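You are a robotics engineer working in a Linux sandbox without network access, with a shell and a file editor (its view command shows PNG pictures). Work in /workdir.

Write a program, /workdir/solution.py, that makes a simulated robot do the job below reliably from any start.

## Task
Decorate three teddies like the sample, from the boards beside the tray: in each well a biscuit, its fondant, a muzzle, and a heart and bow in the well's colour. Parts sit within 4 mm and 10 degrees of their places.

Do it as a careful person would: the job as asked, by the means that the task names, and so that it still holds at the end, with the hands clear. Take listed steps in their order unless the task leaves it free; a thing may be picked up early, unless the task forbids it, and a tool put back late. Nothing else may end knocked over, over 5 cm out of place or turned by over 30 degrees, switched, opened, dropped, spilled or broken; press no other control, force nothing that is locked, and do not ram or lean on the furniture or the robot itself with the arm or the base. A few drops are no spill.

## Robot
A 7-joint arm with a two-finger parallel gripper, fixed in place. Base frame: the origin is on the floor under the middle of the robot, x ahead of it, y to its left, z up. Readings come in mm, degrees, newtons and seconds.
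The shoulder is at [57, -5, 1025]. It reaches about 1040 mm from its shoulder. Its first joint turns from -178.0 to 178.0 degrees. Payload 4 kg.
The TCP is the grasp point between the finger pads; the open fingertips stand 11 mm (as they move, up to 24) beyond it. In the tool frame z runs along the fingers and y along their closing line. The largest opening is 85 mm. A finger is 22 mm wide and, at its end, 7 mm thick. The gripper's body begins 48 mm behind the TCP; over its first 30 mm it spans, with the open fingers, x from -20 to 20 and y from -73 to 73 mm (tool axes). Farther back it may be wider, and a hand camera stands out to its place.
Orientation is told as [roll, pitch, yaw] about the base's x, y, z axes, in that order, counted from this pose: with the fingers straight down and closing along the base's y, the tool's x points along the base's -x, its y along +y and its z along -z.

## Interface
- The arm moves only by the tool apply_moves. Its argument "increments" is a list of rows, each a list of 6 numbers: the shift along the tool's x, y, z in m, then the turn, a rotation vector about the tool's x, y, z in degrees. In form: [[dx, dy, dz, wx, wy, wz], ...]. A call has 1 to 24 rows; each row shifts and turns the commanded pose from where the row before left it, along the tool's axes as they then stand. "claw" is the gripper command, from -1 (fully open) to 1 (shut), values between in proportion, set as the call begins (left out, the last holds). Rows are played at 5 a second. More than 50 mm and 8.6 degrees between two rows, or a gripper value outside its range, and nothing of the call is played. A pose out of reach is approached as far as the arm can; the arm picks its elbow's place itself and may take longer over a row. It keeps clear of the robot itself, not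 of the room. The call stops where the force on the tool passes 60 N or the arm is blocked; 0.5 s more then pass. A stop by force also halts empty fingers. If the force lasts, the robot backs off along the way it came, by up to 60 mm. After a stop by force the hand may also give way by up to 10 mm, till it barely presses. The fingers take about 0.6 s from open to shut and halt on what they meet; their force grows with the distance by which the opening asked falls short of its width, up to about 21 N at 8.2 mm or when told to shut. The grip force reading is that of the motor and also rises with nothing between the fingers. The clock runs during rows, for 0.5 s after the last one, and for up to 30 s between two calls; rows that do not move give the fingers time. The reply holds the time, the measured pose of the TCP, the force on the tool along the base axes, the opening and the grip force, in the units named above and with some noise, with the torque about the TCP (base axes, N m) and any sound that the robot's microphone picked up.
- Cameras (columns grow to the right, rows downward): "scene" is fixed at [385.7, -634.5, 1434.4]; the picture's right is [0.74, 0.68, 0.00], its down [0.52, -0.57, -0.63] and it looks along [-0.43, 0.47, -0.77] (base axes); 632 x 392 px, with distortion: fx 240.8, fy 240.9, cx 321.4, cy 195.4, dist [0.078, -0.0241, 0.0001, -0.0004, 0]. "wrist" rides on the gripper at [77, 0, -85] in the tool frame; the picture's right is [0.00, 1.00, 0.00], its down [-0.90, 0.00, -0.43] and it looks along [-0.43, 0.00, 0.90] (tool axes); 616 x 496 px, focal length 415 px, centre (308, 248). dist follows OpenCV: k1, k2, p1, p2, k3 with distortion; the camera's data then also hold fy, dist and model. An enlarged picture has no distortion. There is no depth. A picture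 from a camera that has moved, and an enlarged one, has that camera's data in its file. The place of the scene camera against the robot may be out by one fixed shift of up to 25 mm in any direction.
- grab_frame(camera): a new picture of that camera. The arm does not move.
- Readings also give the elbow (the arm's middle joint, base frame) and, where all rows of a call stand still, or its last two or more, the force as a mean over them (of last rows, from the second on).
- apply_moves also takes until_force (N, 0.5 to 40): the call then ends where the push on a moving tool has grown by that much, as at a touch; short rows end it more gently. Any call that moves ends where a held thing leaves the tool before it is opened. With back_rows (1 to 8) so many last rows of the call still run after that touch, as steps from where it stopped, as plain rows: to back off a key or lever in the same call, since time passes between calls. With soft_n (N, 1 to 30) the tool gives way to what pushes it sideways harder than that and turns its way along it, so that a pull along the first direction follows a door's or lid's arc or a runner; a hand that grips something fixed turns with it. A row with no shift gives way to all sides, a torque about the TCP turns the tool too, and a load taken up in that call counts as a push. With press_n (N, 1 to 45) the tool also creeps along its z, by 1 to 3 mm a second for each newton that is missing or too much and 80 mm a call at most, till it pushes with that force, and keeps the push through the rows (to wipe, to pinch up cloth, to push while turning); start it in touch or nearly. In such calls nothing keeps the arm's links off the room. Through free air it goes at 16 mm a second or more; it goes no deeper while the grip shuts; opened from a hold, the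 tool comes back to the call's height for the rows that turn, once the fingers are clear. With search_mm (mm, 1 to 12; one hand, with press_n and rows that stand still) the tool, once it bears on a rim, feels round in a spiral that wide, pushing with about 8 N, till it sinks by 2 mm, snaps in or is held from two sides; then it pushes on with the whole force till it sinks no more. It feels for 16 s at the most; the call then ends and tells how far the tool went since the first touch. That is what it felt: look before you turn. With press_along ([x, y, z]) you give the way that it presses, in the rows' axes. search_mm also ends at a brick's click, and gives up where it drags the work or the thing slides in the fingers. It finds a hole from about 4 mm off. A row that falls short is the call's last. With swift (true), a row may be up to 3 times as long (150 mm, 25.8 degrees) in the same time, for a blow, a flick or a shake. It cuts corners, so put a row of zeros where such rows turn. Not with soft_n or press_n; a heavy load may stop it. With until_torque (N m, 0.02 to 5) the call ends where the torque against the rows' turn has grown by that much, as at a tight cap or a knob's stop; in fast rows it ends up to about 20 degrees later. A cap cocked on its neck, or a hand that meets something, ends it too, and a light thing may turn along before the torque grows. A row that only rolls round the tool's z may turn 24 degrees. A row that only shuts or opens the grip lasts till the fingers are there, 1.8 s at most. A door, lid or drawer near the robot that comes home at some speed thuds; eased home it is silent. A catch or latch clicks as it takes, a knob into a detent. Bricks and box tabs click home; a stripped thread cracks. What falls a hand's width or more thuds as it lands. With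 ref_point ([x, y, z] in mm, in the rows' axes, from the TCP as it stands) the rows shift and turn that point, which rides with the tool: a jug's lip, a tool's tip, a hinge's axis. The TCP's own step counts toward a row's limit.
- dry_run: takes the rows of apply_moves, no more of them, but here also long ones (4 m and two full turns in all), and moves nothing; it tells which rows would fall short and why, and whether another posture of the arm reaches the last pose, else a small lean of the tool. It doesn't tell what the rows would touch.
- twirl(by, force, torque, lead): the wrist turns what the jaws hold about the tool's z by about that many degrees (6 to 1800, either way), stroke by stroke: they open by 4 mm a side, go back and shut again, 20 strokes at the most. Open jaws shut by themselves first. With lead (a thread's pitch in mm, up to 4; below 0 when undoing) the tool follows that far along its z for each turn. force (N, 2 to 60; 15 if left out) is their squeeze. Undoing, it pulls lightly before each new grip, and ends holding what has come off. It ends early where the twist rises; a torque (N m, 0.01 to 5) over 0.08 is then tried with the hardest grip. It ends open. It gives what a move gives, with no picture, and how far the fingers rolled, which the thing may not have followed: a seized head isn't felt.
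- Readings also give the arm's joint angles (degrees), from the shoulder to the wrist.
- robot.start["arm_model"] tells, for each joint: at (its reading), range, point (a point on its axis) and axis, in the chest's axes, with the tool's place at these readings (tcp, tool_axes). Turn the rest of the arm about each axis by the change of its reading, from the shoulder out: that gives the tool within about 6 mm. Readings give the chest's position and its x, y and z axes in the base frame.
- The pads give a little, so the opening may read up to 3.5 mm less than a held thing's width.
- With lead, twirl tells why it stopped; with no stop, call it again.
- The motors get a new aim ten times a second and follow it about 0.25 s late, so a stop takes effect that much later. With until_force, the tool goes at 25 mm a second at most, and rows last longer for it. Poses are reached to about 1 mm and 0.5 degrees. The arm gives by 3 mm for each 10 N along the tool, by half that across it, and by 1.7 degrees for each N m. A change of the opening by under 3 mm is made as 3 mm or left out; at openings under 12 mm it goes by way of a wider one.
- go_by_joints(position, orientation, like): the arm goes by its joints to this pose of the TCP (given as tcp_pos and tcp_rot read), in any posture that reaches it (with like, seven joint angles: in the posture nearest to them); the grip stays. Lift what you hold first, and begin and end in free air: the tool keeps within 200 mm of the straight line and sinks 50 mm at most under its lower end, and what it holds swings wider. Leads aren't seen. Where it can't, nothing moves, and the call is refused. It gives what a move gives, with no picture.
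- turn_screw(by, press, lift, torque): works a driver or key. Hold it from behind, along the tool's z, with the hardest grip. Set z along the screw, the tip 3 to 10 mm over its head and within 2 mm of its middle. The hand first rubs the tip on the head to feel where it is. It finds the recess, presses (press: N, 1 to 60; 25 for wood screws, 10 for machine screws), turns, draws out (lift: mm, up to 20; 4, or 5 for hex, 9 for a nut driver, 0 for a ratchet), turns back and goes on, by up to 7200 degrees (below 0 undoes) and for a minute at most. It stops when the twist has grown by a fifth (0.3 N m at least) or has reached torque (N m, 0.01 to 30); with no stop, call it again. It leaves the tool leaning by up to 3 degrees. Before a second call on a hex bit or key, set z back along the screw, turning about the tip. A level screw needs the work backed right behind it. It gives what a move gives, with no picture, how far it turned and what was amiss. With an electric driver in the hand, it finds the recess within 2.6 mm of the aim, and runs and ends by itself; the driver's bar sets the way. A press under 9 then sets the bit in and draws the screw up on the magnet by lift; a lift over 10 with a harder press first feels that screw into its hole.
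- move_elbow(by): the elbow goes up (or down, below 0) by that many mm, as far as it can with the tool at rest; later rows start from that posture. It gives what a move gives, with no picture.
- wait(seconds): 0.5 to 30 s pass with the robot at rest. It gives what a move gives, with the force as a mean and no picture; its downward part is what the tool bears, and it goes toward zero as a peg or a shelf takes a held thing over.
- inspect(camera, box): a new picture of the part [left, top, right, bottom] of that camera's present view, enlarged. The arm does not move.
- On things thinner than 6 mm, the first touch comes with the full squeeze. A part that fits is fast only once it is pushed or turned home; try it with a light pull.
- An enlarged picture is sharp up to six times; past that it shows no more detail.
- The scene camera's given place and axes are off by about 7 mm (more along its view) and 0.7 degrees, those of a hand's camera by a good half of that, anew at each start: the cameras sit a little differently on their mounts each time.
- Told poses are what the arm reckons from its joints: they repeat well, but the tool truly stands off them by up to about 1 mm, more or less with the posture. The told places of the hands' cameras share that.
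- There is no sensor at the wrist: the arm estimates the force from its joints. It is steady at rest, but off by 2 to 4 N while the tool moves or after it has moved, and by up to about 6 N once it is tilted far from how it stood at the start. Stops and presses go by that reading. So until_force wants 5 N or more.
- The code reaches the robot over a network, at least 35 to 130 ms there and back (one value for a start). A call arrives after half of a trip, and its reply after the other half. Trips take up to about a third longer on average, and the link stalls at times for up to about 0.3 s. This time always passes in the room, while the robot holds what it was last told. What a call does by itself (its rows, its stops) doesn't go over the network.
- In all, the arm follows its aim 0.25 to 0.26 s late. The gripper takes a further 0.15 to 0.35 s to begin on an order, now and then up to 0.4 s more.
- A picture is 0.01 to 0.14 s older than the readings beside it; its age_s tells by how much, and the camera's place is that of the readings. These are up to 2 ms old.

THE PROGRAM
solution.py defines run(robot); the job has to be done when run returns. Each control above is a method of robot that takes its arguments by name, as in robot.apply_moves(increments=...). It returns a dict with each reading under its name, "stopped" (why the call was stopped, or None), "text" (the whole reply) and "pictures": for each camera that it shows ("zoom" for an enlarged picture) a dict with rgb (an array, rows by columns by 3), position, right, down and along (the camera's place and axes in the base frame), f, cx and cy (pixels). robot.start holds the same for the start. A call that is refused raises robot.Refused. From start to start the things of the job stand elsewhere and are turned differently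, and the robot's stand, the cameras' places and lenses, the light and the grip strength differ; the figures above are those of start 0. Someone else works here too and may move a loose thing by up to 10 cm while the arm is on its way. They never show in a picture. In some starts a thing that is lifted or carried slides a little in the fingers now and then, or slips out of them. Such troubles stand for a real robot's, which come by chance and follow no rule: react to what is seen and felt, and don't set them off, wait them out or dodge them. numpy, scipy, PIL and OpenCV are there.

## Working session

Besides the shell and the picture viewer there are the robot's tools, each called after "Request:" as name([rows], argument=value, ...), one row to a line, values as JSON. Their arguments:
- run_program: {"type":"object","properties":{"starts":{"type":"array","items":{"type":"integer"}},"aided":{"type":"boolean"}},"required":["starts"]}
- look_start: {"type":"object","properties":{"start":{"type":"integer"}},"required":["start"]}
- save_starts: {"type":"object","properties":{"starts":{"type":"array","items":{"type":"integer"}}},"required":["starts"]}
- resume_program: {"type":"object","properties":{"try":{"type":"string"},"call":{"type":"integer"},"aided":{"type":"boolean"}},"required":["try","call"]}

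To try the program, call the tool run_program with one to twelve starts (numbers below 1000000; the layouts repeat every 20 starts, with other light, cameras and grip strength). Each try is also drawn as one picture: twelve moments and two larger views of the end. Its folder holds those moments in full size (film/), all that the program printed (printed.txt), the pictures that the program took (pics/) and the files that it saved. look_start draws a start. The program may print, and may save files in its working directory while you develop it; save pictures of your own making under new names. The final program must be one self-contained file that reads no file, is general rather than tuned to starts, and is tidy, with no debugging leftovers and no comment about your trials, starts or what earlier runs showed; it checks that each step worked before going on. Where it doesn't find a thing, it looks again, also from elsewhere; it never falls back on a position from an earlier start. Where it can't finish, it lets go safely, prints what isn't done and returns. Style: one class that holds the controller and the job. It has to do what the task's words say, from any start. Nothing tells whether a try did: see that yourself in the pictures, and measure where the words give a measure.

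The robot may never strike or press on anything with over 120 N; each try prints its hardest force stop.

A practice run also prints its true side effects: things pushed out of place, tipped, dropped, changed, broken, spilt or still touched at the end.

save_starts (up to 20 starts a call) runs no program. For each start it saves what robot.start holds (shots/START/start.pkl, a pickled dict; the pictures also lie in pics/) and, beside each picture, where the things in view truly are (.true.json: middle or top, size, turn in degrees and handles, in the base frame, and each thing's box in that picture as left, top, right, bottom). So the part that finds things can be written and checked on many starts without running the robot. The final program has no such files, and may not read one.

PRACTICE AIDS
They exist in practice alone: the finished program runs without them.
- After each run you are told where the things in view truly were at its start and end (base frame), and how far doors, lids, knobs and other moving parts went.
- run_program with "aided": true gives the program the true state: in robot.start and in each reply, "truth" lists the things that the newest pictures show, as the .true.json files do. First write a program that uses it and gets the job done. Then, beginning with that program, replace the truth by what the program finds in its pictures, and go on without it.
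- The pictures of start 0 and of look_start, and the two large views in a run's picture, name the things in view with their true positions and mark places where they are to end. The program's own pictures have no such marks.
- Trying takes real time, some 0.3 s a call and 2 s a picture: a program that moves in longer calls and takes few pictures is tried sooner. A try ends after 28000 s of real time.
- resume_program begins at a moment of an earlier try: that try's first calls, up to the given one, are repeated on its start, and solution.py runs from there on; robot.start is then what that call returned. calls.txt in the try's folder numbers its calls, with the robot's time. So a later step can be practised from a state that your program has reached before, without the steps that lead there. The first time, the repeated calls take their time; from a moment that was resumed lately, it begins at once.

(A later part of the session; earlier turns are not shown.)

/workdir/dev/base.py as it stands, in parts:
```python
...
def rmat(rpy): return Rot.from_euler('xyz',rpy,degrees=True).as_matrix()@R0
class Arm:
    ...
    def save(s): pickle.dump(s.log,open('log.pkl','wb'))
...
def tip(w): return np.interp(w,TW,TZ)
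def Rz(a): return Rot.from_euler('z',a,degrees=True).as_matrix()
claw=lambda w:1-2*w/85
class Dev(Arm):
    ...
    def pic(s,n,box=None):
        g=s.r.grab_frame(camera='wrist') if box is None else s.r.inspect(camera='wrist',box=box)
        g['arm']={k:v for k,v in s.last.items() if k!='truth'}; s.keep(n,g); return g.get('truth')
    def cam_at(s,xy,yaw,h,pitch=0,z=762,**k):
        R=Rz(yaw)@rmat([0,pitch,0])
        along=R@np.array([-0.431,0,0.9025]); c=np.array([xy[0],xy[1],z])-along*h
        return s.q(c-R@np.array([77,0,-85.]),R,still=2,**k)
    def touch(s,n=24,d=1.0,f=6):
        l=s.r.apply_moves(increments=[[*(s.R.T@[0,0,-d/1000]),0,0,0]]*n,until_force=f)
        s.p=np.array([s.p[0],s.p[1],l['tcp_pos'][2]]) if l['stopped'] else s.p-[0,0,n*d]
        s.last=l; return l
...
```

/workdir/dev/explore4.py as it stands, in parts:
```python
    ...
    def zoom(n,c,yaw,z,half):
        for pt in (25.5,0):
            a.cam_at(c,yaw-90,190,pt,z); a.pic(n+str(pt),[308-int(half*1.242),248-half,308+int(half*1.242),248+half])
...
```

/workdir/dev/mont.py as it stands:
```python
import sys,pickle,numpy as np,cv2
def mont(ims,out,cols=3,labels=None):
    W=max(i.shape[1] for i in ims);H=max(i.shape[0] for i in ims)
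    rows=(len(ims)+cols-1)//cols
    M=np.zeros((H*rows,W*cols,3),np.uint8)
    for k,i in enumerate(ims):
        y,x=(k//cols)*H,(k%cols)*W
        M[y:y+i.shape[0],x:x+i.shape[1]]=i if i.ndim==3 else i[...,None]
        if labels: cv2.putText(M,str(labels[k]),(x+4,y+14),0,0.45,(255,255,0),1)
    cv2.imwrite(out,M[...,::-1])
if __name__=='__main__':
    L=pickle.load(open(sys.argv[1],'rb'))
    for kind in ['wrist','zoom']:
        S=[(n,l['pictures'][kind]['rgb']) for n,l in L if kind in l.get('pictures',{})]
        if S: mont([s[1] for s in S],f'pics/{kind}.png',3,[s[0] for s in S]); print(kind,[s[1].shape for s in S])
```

Request:
run_program(starts=[7], aided=true)

```text
start 7: the program ran to its end; ended at 434 s after 272 calls; force stops 0; side effects: td fondant0 broken; td fondant2 broken; picture: runs/010_start7/film.png
truly, at the start (base frame, mm): teddy tray middle [525.0, 380.0, 754.0], turned -44.0 degrees; bare teddy biscuit middle [270.0, 639.0, 765.0], turned -49.0 degrees; fondant teddy cover middle [675.0, 213.0, 764.0], turned -39.0 degrees; sugar muzzle middle [251.0, 514.0, 764.0], turned -49.0 degrees; tummy heart middle [735.0, 61.0, 764.0], turned -39.0 degrees; bare teddy biscuit middle [324.0, 577.0, 765.0], turned -49.0 degrees; fondant teddy cover middle [739.0, 162.0, 764.0], turned -39.0 degrees; sugar muzzle middle [280.0, 480.0, 764.0], turned -49.0 degrees; tummy heart middle [610.0, 161.0, 764.0], turned -39.0 degrees; bare teddy biscuit middle [378.0, 515.0, 765.0], turned -49.0 degrees; fondant teddy cover middle [803.0, 111.0, 764.0], turned -39.0 degrees; sugar muzzle middle [310.0, 446.0, 764.0], turned -49.0 degrees; tummy heart middle [673.0, 111.0, 764.0], turned -39.0 degrees; sample teddy middle [200.0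, 575.0, 763.0], turned -49.0 degrees; biscuit board middle [285.0, 543.0, 756.0], turned -49.0 degrees; fondant bear middle [380.0, 685.0, 758.0]
truly, at the end (base frame, mm): teddy tray middle [525.0, 380.0, 754.0], turned -44.0 degrees; bare teddy biscuit middle [270.0, 639.0, 765.0], turned -49.0 degrees; fondant teddy cover middle [687.0, 205.0, 764.0], turned -45.0 degrees; sugar muzzle middle [251.0, 514.0, 764.0], turned -49.0 degrees; tummy heart middle [742.0, 55.0, 764.0], turned -39.0 degrees; bare teddy biscuit middle [321.0, 578.0, 765.0], turned -46.0 degrees; fondant teddy cover middle [742.0, 151.0, 764.0], turned -41.0 degrees; sugar muzzle middle [280.0, 480.0, 764.0], turned -49.0 degrees; tummy heart middle [618.0, 156.0, 764.0], turned -39.0 degrees; bare teddy biscuit middle [378.0, 515.0, 765.0], turned -49.0 degrees; fondant teddy cover middle [815.0, 110.0, 764.0], turned -34.0 degrees; sugar muzzle middle [310.0, 446.0, 764.0], turned -49.0 degrees; tummy heart middle [681.0, 103.0, 764.0], turned -49.0 degrees; biscuit board middle [285.0, 543.0, 756.0], turned -49.0 degrees; fondant bear middle [380.0, 685.0, 758.0]; sample teddy middle [200.0, 575.0, 763.0], turned -49.0 degrees
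truly, parts that move: pink gift box lid turns from 0 (shut) to 125 (open) degrees: -0 at the start, -0 to -0 on the way, -0 at the end
6 107 y-44 t0 z772 after 676 107 y-45 t0 z762
heart t 0 low -2.3 ask 16.2 w 18.3 7.6 dz 0.5 | 18.3 7.2 held 677 105 y-46 t2 z772 after 676 106 y-46 t0 z762
heart t 0 low -2.2 ask 12.7 w 17.1 20.3 dz 1.7 | 17.1 20.3 held 677 105 y-47 t0 z772 after 678 105 y-48 t0 z762
heart t 0 low -2.6 ask 16.2 w 18.0 5.3 dz 0.3 | 18.0 5.5 held 679 104 y-48 t0 z772 after 678 103 y-48 t0 z762
r bow t 0 low -3.1 ask 18.2 w 19.5 8.4 dz 0.2 | 19.5 7.8 held 629 106 y-38 t1 z773 after 629 106 y-38 t0 z762
r bow t 0 low -2.4 ask 16.7 w 19.5 12.1 dz 0.1 | 19.5 12.5 held 630 105 y-38 t0 z772 after 630 105 y-38 t0 z762
r bow t 0 low -3.0 ask 18.2 w 20.1 6.0 dz 0.0 | 20.1 5.8 held 632 105 y-38 t0 z772 after 636 101 y-38 t28 z755
cover t 15 low -4.0 ask 36.5 w 38.1 5.7 dz 0.1 | 38.1 6.0 held 809 106 y-40 t2 z771 after 809 106 y-40 t0 z762
cover t 15 low -4.1 ask 36.5 w 36.0 0.7 dz -0.8 | 36.0 0.1 held 810 106 y-37 t0 z762 after 812 107 y-33 t0 z762
cover t 15 low -3.8 ask 36.5 w 40.5 2.8 dz 0.2 | 36.9 0.0 held 813 106 y-31 t0 z762 after 813 107 y-32 t0 z762
cover t 15 low -3.6 ask 36.5 w 36.9 0.0 dz -1.4 | 36.9 0.0 held 815 111 y-33 t0 z762 after 815 110 y-33 t0 z762
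cover t 22 low -6.3 ask 36.5 w 36.9 0.0 dz 0.0 | 36.9 0.1 held 815 110 y-34 t0 z762 after 815 110 y-34 t0 z762
cover t 5 low -5.8 ask 36.5 w 39.6 15.5 dz 0.4 | 39.6 15.3 held 746 157 y-40 t0 z772 after 746 157 y-40 t0 z762
cover t 5 low -5.9 ask 36.5 w 39.9 12.5 dz 0.4 | 39.9 12.4 held 746 157 y-41 t0 z772 after 746 157 y-41 t0 z762
cover t 5 low -6.2 ask 36.5 w 38.1 6.2 dz 0.4 | 38.1 5.7 held 745 155 y-41 t0 z772 after 745 155 y-41 t0 z762
cover t 5 low -6.1 ask 36.5 w 38.4 4.8 dz 0.2 | 38.4 4.8 held 742 151 y-41 t0 z772 after 742 151 y-41 t0 z762
scuit t 22 low -5.8 ask 38.5 w 42.0 12.3 dz 0.3 | 42.0 12.4 held 324 578 y-49 t0 z772 after 324 578 y-49 t0 z762
scuit t 22 low -5.8 ask 38.5 w 43.5 24.9 dz 0.0 | 43.5 25.8 held 324 578 y-49 t0 z772 after 324 578 y-48 t0 z762
scuit t 22 low -5.9 ask 38.5 w 44.1 25.2 dz 0.4 | 44.1 25.5 held 324 578 y-48 t0 z772 after 324 578 y-48 t0 z762
scuit t 15 low -5.0 ask 38.5 w 43.5 25.0 dz 0.4 | 43.5 25.3 held 324 579 y-49 t0 z772 after 323 579 y-49 t0 z762
scuit t 0 low -5.2 ask 38.5 w 43.5 25.1 dz 0.5 | 43.5 25.1 held 322 579 y-48 t0 z772 after 322 579 y-48 t0 z762
scuit t 0 low -4.5 ask 38.5 w 43.5 24.9 dz 0.5 | 43.5 25.2 held 322 578 y-46 t1 z772 after 322 578 y-46 t0 z762
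scuit t 0 low -4.9 ask 38.5 w 41.7 12.4 dz 0.4 | 41.7 12.1 held 321 578 y-46 t0 z772 after 321 578 y-46 t0 z762
```

```bash
cd /workdir; head -16 runs/010_start7/printed.txt
```

```text
DZ -0.10000000000002274
cover t 0 low -2.3 ask 38.0 w 38.4 0.1 dz 0.5 | 38.4 0.0 held 677 213 y-39 t0 z762 after 677 213 y-39 t0 z762
cover t 0 low -1.9 ask 36.5 w 36.9 1.1 dz 0.2 | 36.9 1.6 held 677 212 y-40 t0 z772 after 678 213 y-40 t0 z762
cover t 0 low -1.6 ask 38.0 w 38.4 0.0 dz 0.1 | 38.4 0.1 held 678 212 y-42 t0 z762 after 678 212 y-42 t0 z762
cover t 0 low -2.0 ask 35.5 w 36.3 2.3 dz 0.1 | 36.3 2.6 held 678 211 y-43 t0 z772 after 678 211 y-43 t0 z762
cover t 0 low -2.6 ask 38.0 w 38.1 0.0 dz 0.1 | 38.1 0.0 held 679 211 y-44 t0 z762 after 679 211 y-44 t0 z762
cover t 0 low -2.3 ask 34.5 w 35.1 0.5 dz 0.6 | 34.8 0.1 held 680 210 y-44 t0 z762 after 680 210 y-44 t0 z762
cover t 0 low -2.0 ask 38.0 w 38.1 0.5 dz 0.2 | 38.1 0.0 held 680 210 y-44 t0 z762 after 680 210 y-45 t0 z762
heart t 0 low -1.8 ask 16.2 w 18.0 6.9 dz 0.2 | 18.0 7.0 held 674 109 y-40 t0 z773 after 674 109 y-41 t0 z762
heart t 0 low -2.0 ask 14.7 w 18.0 13.0 dz 0.0 | 18.0 12.6 held 675 108 y-43 t1 z773 after 675 109 y-42 t0 z762
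heart t 0 low -2.2 ask 16.2 w 18.3 7.8 dz 0.1 | 18.0 7.4 held 676 107 y-44 t0 z772 after 675 108 y-44 t0 z762
heart t 0 low -2.2 ask 13.7 w 18.0 16.5 dz 1.1 | 18.0 17.0 held 676 107 y-44 t0 z772 after 676 107 y-45 t0 z762
heart t 0 low -2.3 ask 16.2 w 18.3 7.6 dz 0.5 | 18.3 7.2 held 677 105 y-46 t2 z772 after 676 106 y-46 t0 z762
heart t 0 low -2.2 ask 12.7 w 17.1 20.3 dz 1.7 | 17.1 20.3 held 677 105 y-47 t0 z772 after 678 105 y-48 t0 z762
heart t 0 low -2.6 ask 16.2 w 18.0 5.3 dz 0.3 | 18.0 5.5 held 679 104 y-48 t0 z772 after 678 103 y-48 t0 z762
r bow t 0 low -3.1 ask 18.2 w 19.5 8.4 dz 0.2 | 19.5 7.8 held 629 106 y-38 t1 z773 after 629 106 y-38 t0 z762
```

```bash
cd /workdir; cat >> dev/base.py <<'E'
class Dev2(Dev):
    def q(s,*x,**k):
        l=super().q(*x,**k)
        m=np.array(l['tcp_pos']); s.p=m+np.clip(s.p-m,-.6,.6)
        M=rmat(l['tcp_rot']); s.R=M@Rot.from_rotvec(np.clip(Rot.from_matrix(M.T@s.R).as_rotvec(degrees=True),-.25,.25),degrees=True).as_matrix()
        return l
    def exact(s,p,R,step=8,tol=.35):
        l=s.q(p,R,step=step,still=1)
        for i in range(4):
            e=np.array(p)-l['tcp_pos']
            if abs(e[2])<tol and abs(e).max()<.7: break
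            l=s.q(s.p+e*.8,R,still=0)
        return l
E
cat > dev/explore7.py <<'E'
CFG={445:[(8,-2,37,0),(8,-4,37,0),(12,-2,38,0)],389:[(8,-2,37,1),(12,-2,37,1),(12,-4,36,0)],430:[(14,-1,38,0),(8,-1,37.5,1),(8,-4,35,0)]}
def run(robot):
    a=Dev2(robot)
    tr=[t for t in robot.start['truth'] if t['name']=='teddy tray'][0]; tc=np.array(tr['centre'],float)
    a.q([tc[0],tc[1],900],[0,0,-135],claw=claw(20)); a.q([tc[0],tc[1],790],[0,0,-135],step=20); DZ=a.touch()['tcp_pos'][2]-23.7-755
    a.q([tc[0],tc[1],900],[0,0,-135])
    def near(n,c):
        T=[t for t in a.last['truth'] if t['name']==n]
        return min(T,key=lambda t:np.linalg.norm(np.array(t['centre'][:2])-c[:2])) if T else None
    def st(t): return '%d %d y%d t%d z%d'%(*t['centre'][:2],t['yaw'],t['tilt'],t['foot_top_z'][0]) if t else None
    a.cam_at(tc+[210,-210,0],-135,280,25.5,claw=-1); T=a.pic('db'); n='fondant teddy cover'
    for t,(yc,low,ask,two) in zip([t for t in T if t['name']==n],CFG[int(tc[0])]):
        c=np.array(t['centre'],float); yaw=t['yaw']; R=Rz(yaw-90)@rmat([0,0,0]); w=39
        p=c+Rz(yaw)@[0,yc,0]; p[2]=762+low+DZ+tip(w)
        print('cfg',yc,low,ask,two,st(t))
        for i in range(3):
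            a.q(p+[0,0,15],R,claw=claw(w+10)); a.q(p+[0,0,15],R); l0=a.exact(p,R)
            if two: a.q(a.p,R,claw=claw(ask+5),still=3)
            l1=a.q(a.p,R,claw=claw(ask),still=5)
            l2=a.q(p+[0,0,10],R,step=10,still=5); t2=near(n,c)
            a.exact(p,R,step=5); a.q(p,R,claw=claw(w+8),still=5); a.q(p+[0,0,25],R,step=12)
            print('  err',(l0['tcp_pos']-p).round(1),'w',l1['width'],l1['gripper_force'],'F',l1['ft_force'],'|',l2['width'],l2['gripper_force'],'held',st(t2),t2['size'])
        a.cam_at(c,yaw-90,190,25.5); a.pic('z',[208,158,408,338])
    a.save()
E
cat dev/base.py dev/explore7.py > solution.py
```

```text
(no output)
```

Request:
run_program(starts=[11,3,15], aided=true)

```text
start 11: the program ran to its end; ended at 141 s after 92 calls; force stops 0; side effects: td fondant0 broken; picture: runs/011_start11/film.png
truly, at the start (base frame, mm): teddy tray middle [445.0, 336.0, 754.0], turned -46.0 degrees; bare teddy biscuit middle [160.0, 600.0, 765.0], turned -43.0 degrees; fondant teddy cover middle [573.0, 188.0, 764.0], turned -44.0 degrees; tummy heart middle [618.0, 30.0, 764.0], turned -44.0 degrees; sugar bow middle [511.0, 92.0, 765.0], turned -44.0 degrees; bare teddy biscuit middle [221.0, 545.0, 765.0], turned -43.0 degrees; fondant teddy cover middle [632.0, 131.0, 764.0], turned -44.0 degrees; tummy heart middle [503.0, 142.0, 764.0], turned -44.0 degrees; sugar bow middle [569.0, 37.0, 765.0], turned -44.0 degrees; bare teddy biscuit middle [281.0, 490.0, 765.0], turned -43.0 degrees; fondant teddy cover middle [691.0, 74.0, 764.0], turned -44.0 degrees; tummy heart middle [561.0, 86.0, 764.0], turned -44.0 degrees; sugar bow middle [626.0, -19.0, 764.0], turned -44.0 degrees; rolling pin middle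 [608.0, 381.0, 763.0], turned 170.0 degrees; drying board middle [596.0, 94.0, 756.0], turned -44.0 degrees; fondant heart middle [669.0, 492.0, 759.0]
truly, at the end (base frame, mm): teddy tray middle [445.0, 336.0, 754.0], turned -46.0 degrees; bare teddy biscuit middle [160.0, 600.0, 765.0], turned -43.0 degrees; fondant teddy cover middle [574.0, 189.0, 764.0], turned -43.0 degrees; tummy heart middle [618.0, 30.0, 764.0], turned -44.0 degrees; bare teddy biscuit middle [221.0, 545.0, 765.0], turned -43.0 degrees; fondant teddy cover middle [633.0, 131.0, 764.0], turned -44.0 degrees; bare teddy biscuit middle [281.0, 490.0, 765.0], turned -43.0 degrees; fondant teddy cover middle [691.0, 73.0, 764.0], turned -43.0 degrees; tummy heart middle [561.0, 86.0, 764.0], turned -44.0 degrees; sugar bow middle [626.0, -19.0, 764.0], turned -44.0 degrees; drying board middle [596.0, 94.0, 756.0], turned -44.0 degrees; kitchen scale tare button middle [786.0, 118.0, 769.0], slid to -0.0 (shut 0.0, open 2.0); kitchen scale middle [808.0, 217.0, 759.0], turned -45.0 degrees; pink gift box lid middle [910.0, 55.0, 787.0], turned to -0.0 degrees (shut 0.0, open 125.0); gift box middle [912.0, 57.0, 768.0], turned -45.0 degrees; rolling pin middle [608.0, 381.0, 763.0], turned 170.0 degrees
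truly, parts that move: kitchen scale tare button slides from 0 (shut) to 2 (open) mm: -0 at the start, -0 to -0 on the way, -0 at the end; pink gift box lid turns from 0 (shut) to 125 (open) degrees: -0 at the start, -0 to -0 on the way, -0 at the end
cfg 8 -2 37 0 573 188 y-44 t0 z762
  err [ 0.4 -0.6  0.2] w 38.9 5.3 F [0.3, -0.1, 1.3] | 38.9 5.5 held 573 189 y-45 t0 z771 [58.0, 58.0, 4.0]
  err [-0.2 -0.2 -0. ] w 38.9 5.3 F [0.1, -0.6, 1.0] | 38.9 4.6 held 573 188 y-44 t0 z771 [58.0, 58.0, 4.0]
  err [ 0.1  0.3 -0. ] w 36.8 0.1 F [-1.2, -1.2, -0.4] | 36.8 0.1 held 574 189 y-44 t0 z762 [58.0, 58.0, 4.0]
cfg 8 -4 37 0 632 131 y-44 t0 z762
  err [ 0.5  0.  -0.1] w 38.9 5.7 F [0.3, -1.2, 0.2] | 38.9 5.2 held 632 131 y-44 t0 z772 [58.0, 58.0, 4.0]
  err [ 0.  -0.3 -0.1] w 38.9 3.5 F [-1.0, -1.4, -0.1] | 38.9 5.1 held 632 131 y-44 t0 z771 [58.0, 58.0, 4.0]
  err [ 0.  -0.2 -0.1] w 38.4 3.5 F [-1.1, -1.0, 1.8] | 38.4 3.7 held 633 132 y-44 t0 z772 [58.0, 58.0, 4.0]
cfg 12 -2 38 0 691 74 y-44 t0 z762
  err [0.1 0.2 0.2] w 40.4 7.6 F [-0.4, -0.2, 2.5] | 40.4 7.5 held 691 74 y-44 t2 z771 [58.0, 58.0, 4.0]
  err [ 0.5 -0.3 -0.2] w 40.4 8.3 F [-1.8, -1.6, 2.8] | 40.4 7.9 held 691 73 y-44 t1 z771 [58.0, 58.0, 4.0]
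  err [0.2 0.1 0.2] w 40.0 8.8 F [-0.7, -0.9, 1.9] | 40.0 8.4 held 691 73 y-43 t2 z771 [58.0, 58.0, 4.0]

start 3: the program ran to its end; ended at 154 s after 110 calls; force stops 0; side effects: none; picture: runs/011_start3/film.png
truly, at the start (base frame, mm): teddy tray middle [389.0, 408.0, 754.0], turned -47.0 degrees; bare teddy biscuit middle [144.0, 705.0, 765.0], turned -52.0 degrees; fondant teddy cover middle [553.0, 265.0, 764.0], turned -39.0 degrees; tummy heart middle [611.0, 112.0, 764.0], turned -39.0 degrees; sugar bow middle [499.0, 165.0, 765.0], turned -39.0 degrees; bare teddy biscuit middle [195.0, 641.0, 765.0], turned -52.0 degrees; fondant teddy cover middle [617.0, 213.0, 764.0], turned -39.0 degrees; tummy heart middle [487.0, 213.0, 764.0], turned -39.0 degrees; sugar bow middle [561.0, 114.0, 765.0], turned -39.0 degrees; bare teddy biscuit middle [246.0, 577.0, 765.0], turned -52.0 degrees; fondant teddy cover middle [680.0, 161.0, 764.0], turned -39.0 degrees; tummy heart middle [549.0, 163.0, 764.0], turned -39.0 degrees; sugar bow middle [623.0, 63.0, 764.0], turned -39.0 degrees; drying board middle [584.0, 173.0, 756.0], turned -39.0 degrees; rolling pin middle [608.0, 452.0, 763.0], turned 170.0 degrees
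truly, at the end (base frame, mm): teddy tray middle [389.0, 408.0, 754.0], turned -47.0 degrees; bare teddy biscuit middle [144.0, 705.0, 765.0], turned -52.0 degrees; fondant teddy cover middle [554.0, 267.0, 764.0], turned -39.0 degrees; tummy heart middle [611.0, 112.0, 764.0], turned -39.0 degrees; bare teddy biscuit middle [195.0, 641.0, 765.0], turned -52.0 degrees; fondant teddy cover middle [617.0, 213.0, 764.0], turned -39.0 degrees; tummy heart middle [487.0, 213.0, 764.0], turned -39.0 degrees; sugar bow middle [561.0, 114.0, 765.0], turned -39.0 degrees; bare teddy biscuit middle [246.0, 577.0, 765.0], turned -52.0 degrees; fondant teddy cover middle [679.0, 160.0, 764.0], turned -39.0 degrees; tummy heart middle [549.0, 163.0, 764.0], turned -39.0 degrees; sugar bow middle [623.0, 63.0, 764.0], turned -39.0 degrees; drying board middle [584.0, 173.0, 756.0], turned -39.0 degrees; kitchen scale tare button middle [786.0, 188.0, 769.0], slid to -0.0 (shut 0.0, open 2.0); kitchen scale middle [808.0, 288.0, 759.0], turned -45.0 degrees; pink gift box lid middle [910.0, 125.0, 787.0], turned to -0.0 degrees (shut 0.0, open 125.0)
truly, parts that move: kitchen scale tare button slides from 0 (shut) to 2 (open) mm: -0 at the start, -0 to -0 on the way, -0 at the end; pink gift box lid turns from 0 (shut) to 125 (open) degrees: -0 at the start, -0 to -0 on the way, -0 at the end
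cfg 8 -2 37 1 553 265 y-39 t0 z762
  err [-0.3 -0.  -0.3] w 38.9 5.6 F [0.7, 0.0, -0.4] | 38.9 5.9 held 552 265 y-39 t0 z771 [58.0, 58.0, 4.0]
  err [ 0.1 -0.4  0.6] w 39.1 6.7 F [-0.8, -1.0, -0.7] | 39.1 5.9 held 552 264 y-39 t0 z771 [58.0, 58.0, 4.0]
  err [-0.3  0.3 -0.3] w 38.4 4.9 F [0.5, 0.0, 0.2] | 38.4 4.8 held 553 266 y-39 t0 z772 [58.0, 58.0, 4.0]
cfg 12 -2 37 1 617 213 y-39 t0 z762
  err [-0.1  0.2 -0.1] w 40.5 9.0 F [0.2, -1.1, -0.3] | 40.5 8.8 held 617 213 y-39 t0 z771 [58.0, 58.0, 4.0]
  err [-0.3  0.3 -0. ] w 40.5 8.9 F [0.6, -0.2, 0.2] | 40.5 9.1 held 617 213 y-39 t1 z771 [58.0, 58.0, 4.0]
  err [0.1 0.1 0.2] w 40.5 9.8 F [0.5, -0.5, -0.2] | 40.5 9.3 held 616 213 y-39 t1 z771 [58.0, 58.0, 4.0]
cfg 12 -4 36 0 680 161 y-39 t0 z762
  err [-0.1 -0.5 -0.6] w 40.0 10.1 F [0.4, -0.7, 0.5] | 40.0 10.6 held 680 161 y-39 t1 z772 [58.0, 58.0, 4.0]
  err [-0.2  0.2  0.3] w 40.0 12.2 F [0.1, -0.3, 0.5] | 40.0 10.5 held 680 161 y-39 t0 z772 [58.0, 58.0, 4.0]
  err [ 0.   0.4 -0. ] w 40.0 10.4 F [0.4, -0.5, 1.3] | 40.0 10.3 held 679 160 y-39 t4 z771 [58.0, 58.0, 4.0]

start 15: the program ran to its end; ended at 148 s after 106 calls; force stops 0; side effects: none; picture: runs/011_start15/film.png
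truly, at the start (base frame, mm): teddy tray middle [430.0, 360.0, 754.0], turned -45.0 degrees; bare teddy biscuit middle [195.0, 643.0, 765.0], turned -45.0 degrees; fondant teddy cover middle [616.0, 216.0, 764.0], turned -45.0 degrees; sugar muzzle middle [185.0, 517.0, 764.0], turned -45.0 degrees; tummy heart middle [658.0, 57.0, 764.0], turned -45.0 degrees; sugar bow middle [552.0, 121.0, 765.0], turned -45.0 degrees; bare teddy biscuit middle [253.0, 585.0, 765.0], turned -45.0 degrees; fondant teddy cover middle [674.0, 158.0, 764.0], turned -45.0 degrees; sugar muzzle middle [216.0, 485.0, 764.0], turned -45.0 degrees; tummy heart middle [545.0, 170.0, 764.0], turned -45.0 degrees; sugar bow middle [609.0, 64.0, 765.0], turned -45.0 degrees; bare teddy biscuit middle [311.0, 528.0, 765.0], turned -45.0 degrees; fondant teddy cover middle [732.0, 100.0, 764.0], turned -45.0 degrees; sugar muzzle middle [248.0, 453.0, 764.0], turned -45.0 degrees; tummy heart middle [602.0, 114.0, 764.0], turned -45.0 degrees; sugar bow middle [666.0, 8.0, 764.0], turned -45.0 degrees
truly, at the end (base frame, mm): teddy tray middle [430.0, 360.0, 754.0], turned -45.0 degrees; bare teddy biscuit middle [195.0, 643.0, 765.0], turned -45.0 degrees; fondant teddy cover middle [617.0, 216.0, 764.0], turned -46.0 degrees; sugar muzzle middle [185.0, 517.0, 764.0], turned -45.0 degrees; tummy heart middle [659.0, 57.0, 764.0], turned -45.0 degrees; sugar bow middle [553.0, 121.0, 765.0], turned -45.0 degrees; bare teddy biscuit middle [253.0, 585.0, 765.0], turned -45.0 degrees; fondant teddy cover middle [676.0, 158.0, 764.0], turned -46.0 degrees; sugar muzzle middle [216.0, 485.0, 764.0], turned -45.0 degrees; tummy heart middle [545.0, 170.0, 764.0], turned -45.0 degrees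; sugar bow middle [609.0, 64.0, 765.0], turned -45.0 degrees; bare teddy biscuit middle [311.0, 528.0, 765.0], turned -45.0 degrees; fondant teddy cover middle [733.0, 100.0, 764.0], turned -45.0 degrees; sugar muzzle middle [248.0, 453.0, 764.0], turned -45.0 degrees; tummy heart middle [602.0, 114.0, 764.0], turned -45.0 degrees; sugar bow middle [666.0, 8.0, 764.0], turned -45.0 degrees
cfg 14 -1 38 0 616 216 y-45 t0 z762
  err [-0.3  0.1  0.4] w 40.7 6.8 F [-0.1, -0.3, 0.5] | 40.7 6.0 held 616 215 y-46 t0 z771 [58.0, 58.0, 4.0]
  err [-0.1  0.  -0. ] w 40.7 6.1 F [0.5, -0.3, -0.1] | 40.7 6.1 held 616 215 y-46 t0 z772 [58.0, 58.0, 4.0]
  err [-0.3 -0.4 -0.2] w 40.7 6.2 F [-0.9, 0.1, 0.3] | 40.7 6.2 held 617 216 y-46 t0 z771 [58.0, 58.0, 4.0]
cfg 8 -1 37.5 1 674 158 y-45 t0 z762
  err [ 0.1 -0.2 -0.1] w 39.2 3.0 F [0.1, -0.8, -1.1] | 39.2 2.7 held 674 157 y-46 t0 z772 [58.0, 58.0, 4.0]
  err [0.  0.1 0.2] w 39.2 4.4 F [-2.3, -0.2, 0.2] | 39.2 4.4 held 673 157 y-46 t0 z771 [58.0, 58.0, 4.0]
  err [ 0.3  0.4 -0.1] w 39.6 2.8 F [-0.9, 0.5, -0.5] | 39.6 2.6 held 674 157 y-46 t0 z771 [58.0, 58.0, 4.0]
cfg 8 -4 35 0 732 100 y-45 t0 z762
  err [-0.2 -0.3 -0.1] w 38.5 6.1 F [-1.0, -1.4, 0.4] | 38.5 6.1 held 732 99 y-46 t0 z772 [58.0, 58.0, 4.0]
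  err [ 0.3 -0.3 -0.1] w 38.2 5.8 F [-0.7, -1.9, -0.1] | 38.2 5.6 held 733 99 y-45 t0 z771 [58.0, 58.0, 4.0]
  err [-0.4 -0.1 -0.2] w 38.2 5.8 F [-1.5, -0.3, -1.1] | 38.2 5.4 held 733 100 y-45 t0 z772 [58.0, 58.0, 4.0]
```

```bash
cd /workdir; python3 - <<'E'
import pickle,sys
sys.path.insert(0,'dev')
from mont import mont
L=pickle.load(open('runs/011_start11/log.pkl','rb'))
S=[(n,l['pictures']['zoom']['rgb'][:, 60:556]) for n,l in L if 'zoom' in l['pictures']]
mont([s[1] for s in S],'pics/zoom.png',3,[s[0] for s in S])
E
```

```text
(no output)
```

View /workdir/pics/zoom.png

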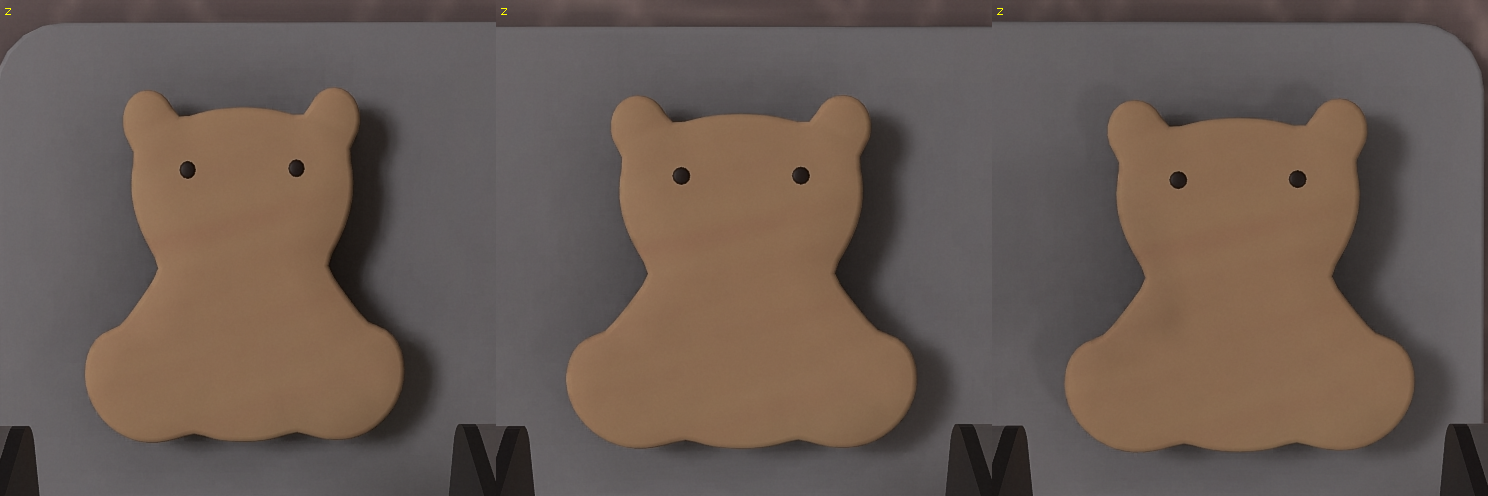

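```bash
cd /workdir; ls; ls dev runs; cat dev/base.py; cat dev/geo.py; cat dev/mont.py
```

```text
dev
pics
runs
shots
solution.py
start0
summ.py
summ2.py
dev:
base.py
explore1.py
explore2.py
explore3.py
explore4.py
explore5.py
explore6.py
explore7.py
geo.py
geo2.py
mont.py
outl.pkl
x19.npy

runs:
002_start1
003_start7
004_start7
005_start7
006_start7
007_start15
007_start19
008_start15
008_start19
009_start19
010_start7
011_start11
011_start15
011_start3
import numpy as np, pickle, cv2
from scipy.spatial.transform import Rotation as Rot
R0=np.diag([-1.,1.,-1.])
def rmat(rpy): return Rot.from_euler('xyz',rpy,degrees=True).as_matrix()@R0
class Arm:
    def __init__(s,robot):
        s.r=robot; s.last=robot.start
        s.p=np.array(s.last['tcp_pos'],float); s.R=rmat(s.last['tcp_rot']); s.log=[]
    def rows(s,p,R,step=45.,ang=8.):
        p=np.array(p,float)
        rv=Rot.from_matrix(s.R.T@R).as_rotvec(degrees=True)
        n=max(1,int(np.ceil(max(np.linalg.norm(p-s.p)/step,np.linalg.norm(rv)/ang))))
        d=(p-s.p)/n; out=[]
        for i in range(n):
            out.append([*(s.R.T@d/1000),*(rv/n)])
            s.R=s.R@Rot.from_rotvec(rv/n,degrees=True).as_matrix()
        s.p=p
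        return [[float(x) for x in r] for r in out]
    def go(s,p,rpy,step=45.,still=1,**k):
        R=rmat(rpy) if np.ndim(rpy)==1 else rpy
        rows=s.rows(p,R,step)+[[0.]*6]*still
        while rows:
            s.last=s.r.apply_moves(increments=rows[:24],**k); rows=rows[24:]
        l=s.last
        print('go',np.round(p,1),'->',l['tcp_pos'],l['tcp_rot'],'F',l['ft_force'],'w',l['width'],l['gripper_force'],l['stopped'],'t',l['clock'],list(l.get('pictures',{})))
        return l
    def keep(s,name,l):
        s.log.append((name,l))
    def save(s): pickle.dump(s.log,open('log.pkl','wb'))
TW=[0,12.3,20.4,30.3,44.4,55.2,70.5,85.2]; TZ=[23.7,24.0,23.7,23.3,21.7,19.8,16.0,10.7]
def tip(w): return np.interp(w,TW,TZ)
def Rz(a): return Rot.from_euler('z',a,degrees=True).as_matrix()
claw=lambda w:1-2*w/85
class Dev(Arm):
    def q(s,*x,**k):
        import builtins
        p=builtins.print; builtins.print=lambda *a,**k:None
        try: l=s.go(*x,**k)
        finally: builtins.print=p
        if np.linalg.norm(s.p-l['tcp_pos'])>8 or 'out of reach' in l['text']:
            print('SHORT',s.p.round(),l['tcp_pos'],l['joint angles'],l['stopped'],l['text'].splitlines()[9:11],[k for k in l if k not in s.r.start])
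            s.p=np.array(l['tcp_pos'],float); s.R=rmat(l['tcp_rot'])
        return l
    def pic(s,n,box=None):
        g=s.r.grab_frame(camera='wrist') if box is None else s.r.inspect(camera='wrist',box=box)
        g['arm']={k:v for k,v in s.last.items() if k!='truth'}; s.keep(n,g); return g.get('truth')
    def cam_at(s,xy,yaw,h,pitch=0,z=762,**k):
        R=Rz(yaw)@rmat([0,pitch,0])
        along=R@np.array([-0.431,0,0.9025]); c=np.array([xy[0],xy[1],z])-along*h
        return s.q(c-R@np.array([77,0,-85.]),R,still=2,**k)
    def touch(s,n=24,d=1.0,f=6):
        l=s.r.apply_moves(increments=[[*(s.R.T@[0,0,-d/1000]),0,0,0]]*n,until_force=f)
        s.p=np.array([s.p[0],s.p[1],l['tcp_pos'][2]]) if l['stopped'] else s.p-[0,0,n*d]
        s.last=l; return l
def show(n,l): print(n,l['tcp_pos'],'F',l['ft_force'],'w',l['width'],l['gripper_force'],(l['stopped'] or '')[:60])
class Dev2(Dev):
    def q(s,*x,**k):
        l=super().q(*x,**k)
        m=np.array(l['tcp_pos']); s.p=m+np.clip(s.p-m,-.6,.6)
        M=rmat(l['tcp_rot']); s.R=M@Rot.from_rotvec(np.clip(Rot.from_matrix(M.T@s.R).as_rotvec(degrees=True),-.25,.25),degrees=True).as_matrix()
        return l
    def exact(s,p,R,step=8,tol=.35):
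        l=s.q(p,R,step=step,still=1)
        for i in range(4):
            e=np.array(p)-l['tcp_pos']
            if abs(e[2])<tol and abs(e).max()<.7: break
            l=s.q(s.p+e*.8,R,still=0)
        return l
import pickle,sys,numpy as np,cv2
from scipy.spatial.transform import Rotation as Rot
from scipy.optimize import least_squares
from scipy.ndimage import map_coordinates
def Rz(a): return Rot.from_euler('z',a,degrees=True).as_matrix()
def cam(p,cal):
    A=np.array([p['right'],p['down'],p['along']]).T
    A=Rot.from_matrix(A).as_matrix()
    return np.array(p['position'])+A@cal[:3], A@Rot.from_rotvec(cal[3:],degrees=True).as_matrix()
def proj(p,cal,P):
    o,A=cam(p,cal); q=(P-o)@A
    return q[...,:2]/q[...,2:]*p['f']+[p['cx'],p['cy']]
def samp(im,uv,off=0.5):
    return np.stack([map_coordinates(im[...,c],[uv[...,1]-off,uv[...,0]-off],order=1,mode='nearest') for c in range(3)],-1)
L=pickle.load(open('runs/008_start19/log.pkl','rb'))
pics=[list(l['pictures'].values())[0] for n,l in L if n in('tray','well')]
def pts(g):
    P=[];N=[]
    t=np.linspace(-0.42,0.42,25)[:,None]
    for k in range(3):
        x0,x1=g[2*k:2*k+2]; y0,y1=-g[6],g[6]
        C=np.array([[x0,y0],[x1,y0],[x1,y1],[x0,y1]])
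        for i,n in enumerate([(0,-1),(1,0),(0,1),(-1,0)]):
            a,b=C[i],C[(i+1)%4]; P.append((a+b)/2+t*(b-a)); N.append(np.tile(n,(len(t),1)))
    P=np.vstack(P);N=np.vstack(N)
    return np.c_[P,np.zeros(len(P))],np.c_[N,np.zeros(len(P))]
x=np.r_[np.zeros(6),473,365,755,-41,-124,-46,-39,39,46,124,46]
def world(x):
    P,N=pts(x[10:]); R=Rz(x[9]); return P@R.T+x[6:9],N@R.T
def measure(x,rad):
    P,N=world(x); obs=[]
    s=np.arange(-rad,rad+.01,0.1)
    for p in pics:
        im=cv2.GaussianBlur(p['rgb'].astype(np.float32),(0,0),0.7*p['f']/415)
        uv=proj(p,x[:6],P[:,None]+s[None,:,None]*N[:,None]); c=samp(im,uv)
        sat=(c.max(-1)-c.min(-1)); g=-np.gradient(sat,axis=1); j=g.argmax(1)
        w=np.maximum(g-0.5*g.max(1,keepdims=True),0)*(abs(np.arange(len(s))-j[:,None])<10)
        d=(w*s).sum(1)/(w.sum(1)+1e-9)
        u=proj(p,x[:6],P+d[:,None]*N)
        ok=(c.mean(-1).min(1)>45)&(uv.min((1,2))>2)&(uv[...,0].max(1)<614)&(uv[...,1].max(1)<494)&(g.max(1)>0.8)
        obs.append((ok,u))
    return obs
def res(x,obs):
    P,N=world(x); T=np.cross([0,0,1],N); r=[]
    for p,(ok,u) in zip(pics,obs):
        a=proj(p,x[:6],P); t=proj(p,x[:6],P+T)-a; t/=np.linalg.norm(t,axis=1)[:,None]
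        r.append((((u-a)[:,0]*t[:,1]-(u-a)[:,1]*t[:,0])*415/p['f'])[ok])
    return r
if __name__=='__main__':
  for rad in (6,4,2.5,1.5,1.5):
    obs=measure(x,rad)
    x=least_squares(lambda x:np.r_[np.concatenate(res(x,obs)),(x[12]+x[13])*10],x,loss='soft_l1',f_scale=0.5).x
    print(x.round(2),[round(float(np.median(abs(r))),2) for r in res(x,obs)])
  np.save('dev/x19.npy',x)
import sys,pickle,numpy as np,cv2
def mont(ims,out,cols=3,labels=None):
    W=max(i.shape[1] for i in ims);H=max(i.shape[0] for i in ims)
    rows=(len(ims)+cols-1)//cols
    M=np.zeros((H*rows,W*cols,3),np.uint8)
    for k,i in enumerate(ims):
        y,x=(k//cols)*H,(k%cols)*W
        M[y:y+i.shape[0],x:x+i.shape[1]]=i if i.ndim==3 else i[...,None]
        if labels: cv2.putText(M,str(labels[k]),(x+4,y+14),0,0.45,(255,255,0),1)
    cv2.imwrite(out,M[...,::-1])
if __name__=='__main__':
    L=pickle.load(open(sys.argv[1],'rb'))
    for kind in ['wrist','zoom']:
        S=[(n,l['pictures'][kind]['rgb']) for n,l in L if kind in l.get('pictures',{})]
        if S: mont([s[1] for s in S],f'pics/{kind}.png',3,[s[0] for s in S]); print(kind,[s[1].shape for s in S])
```

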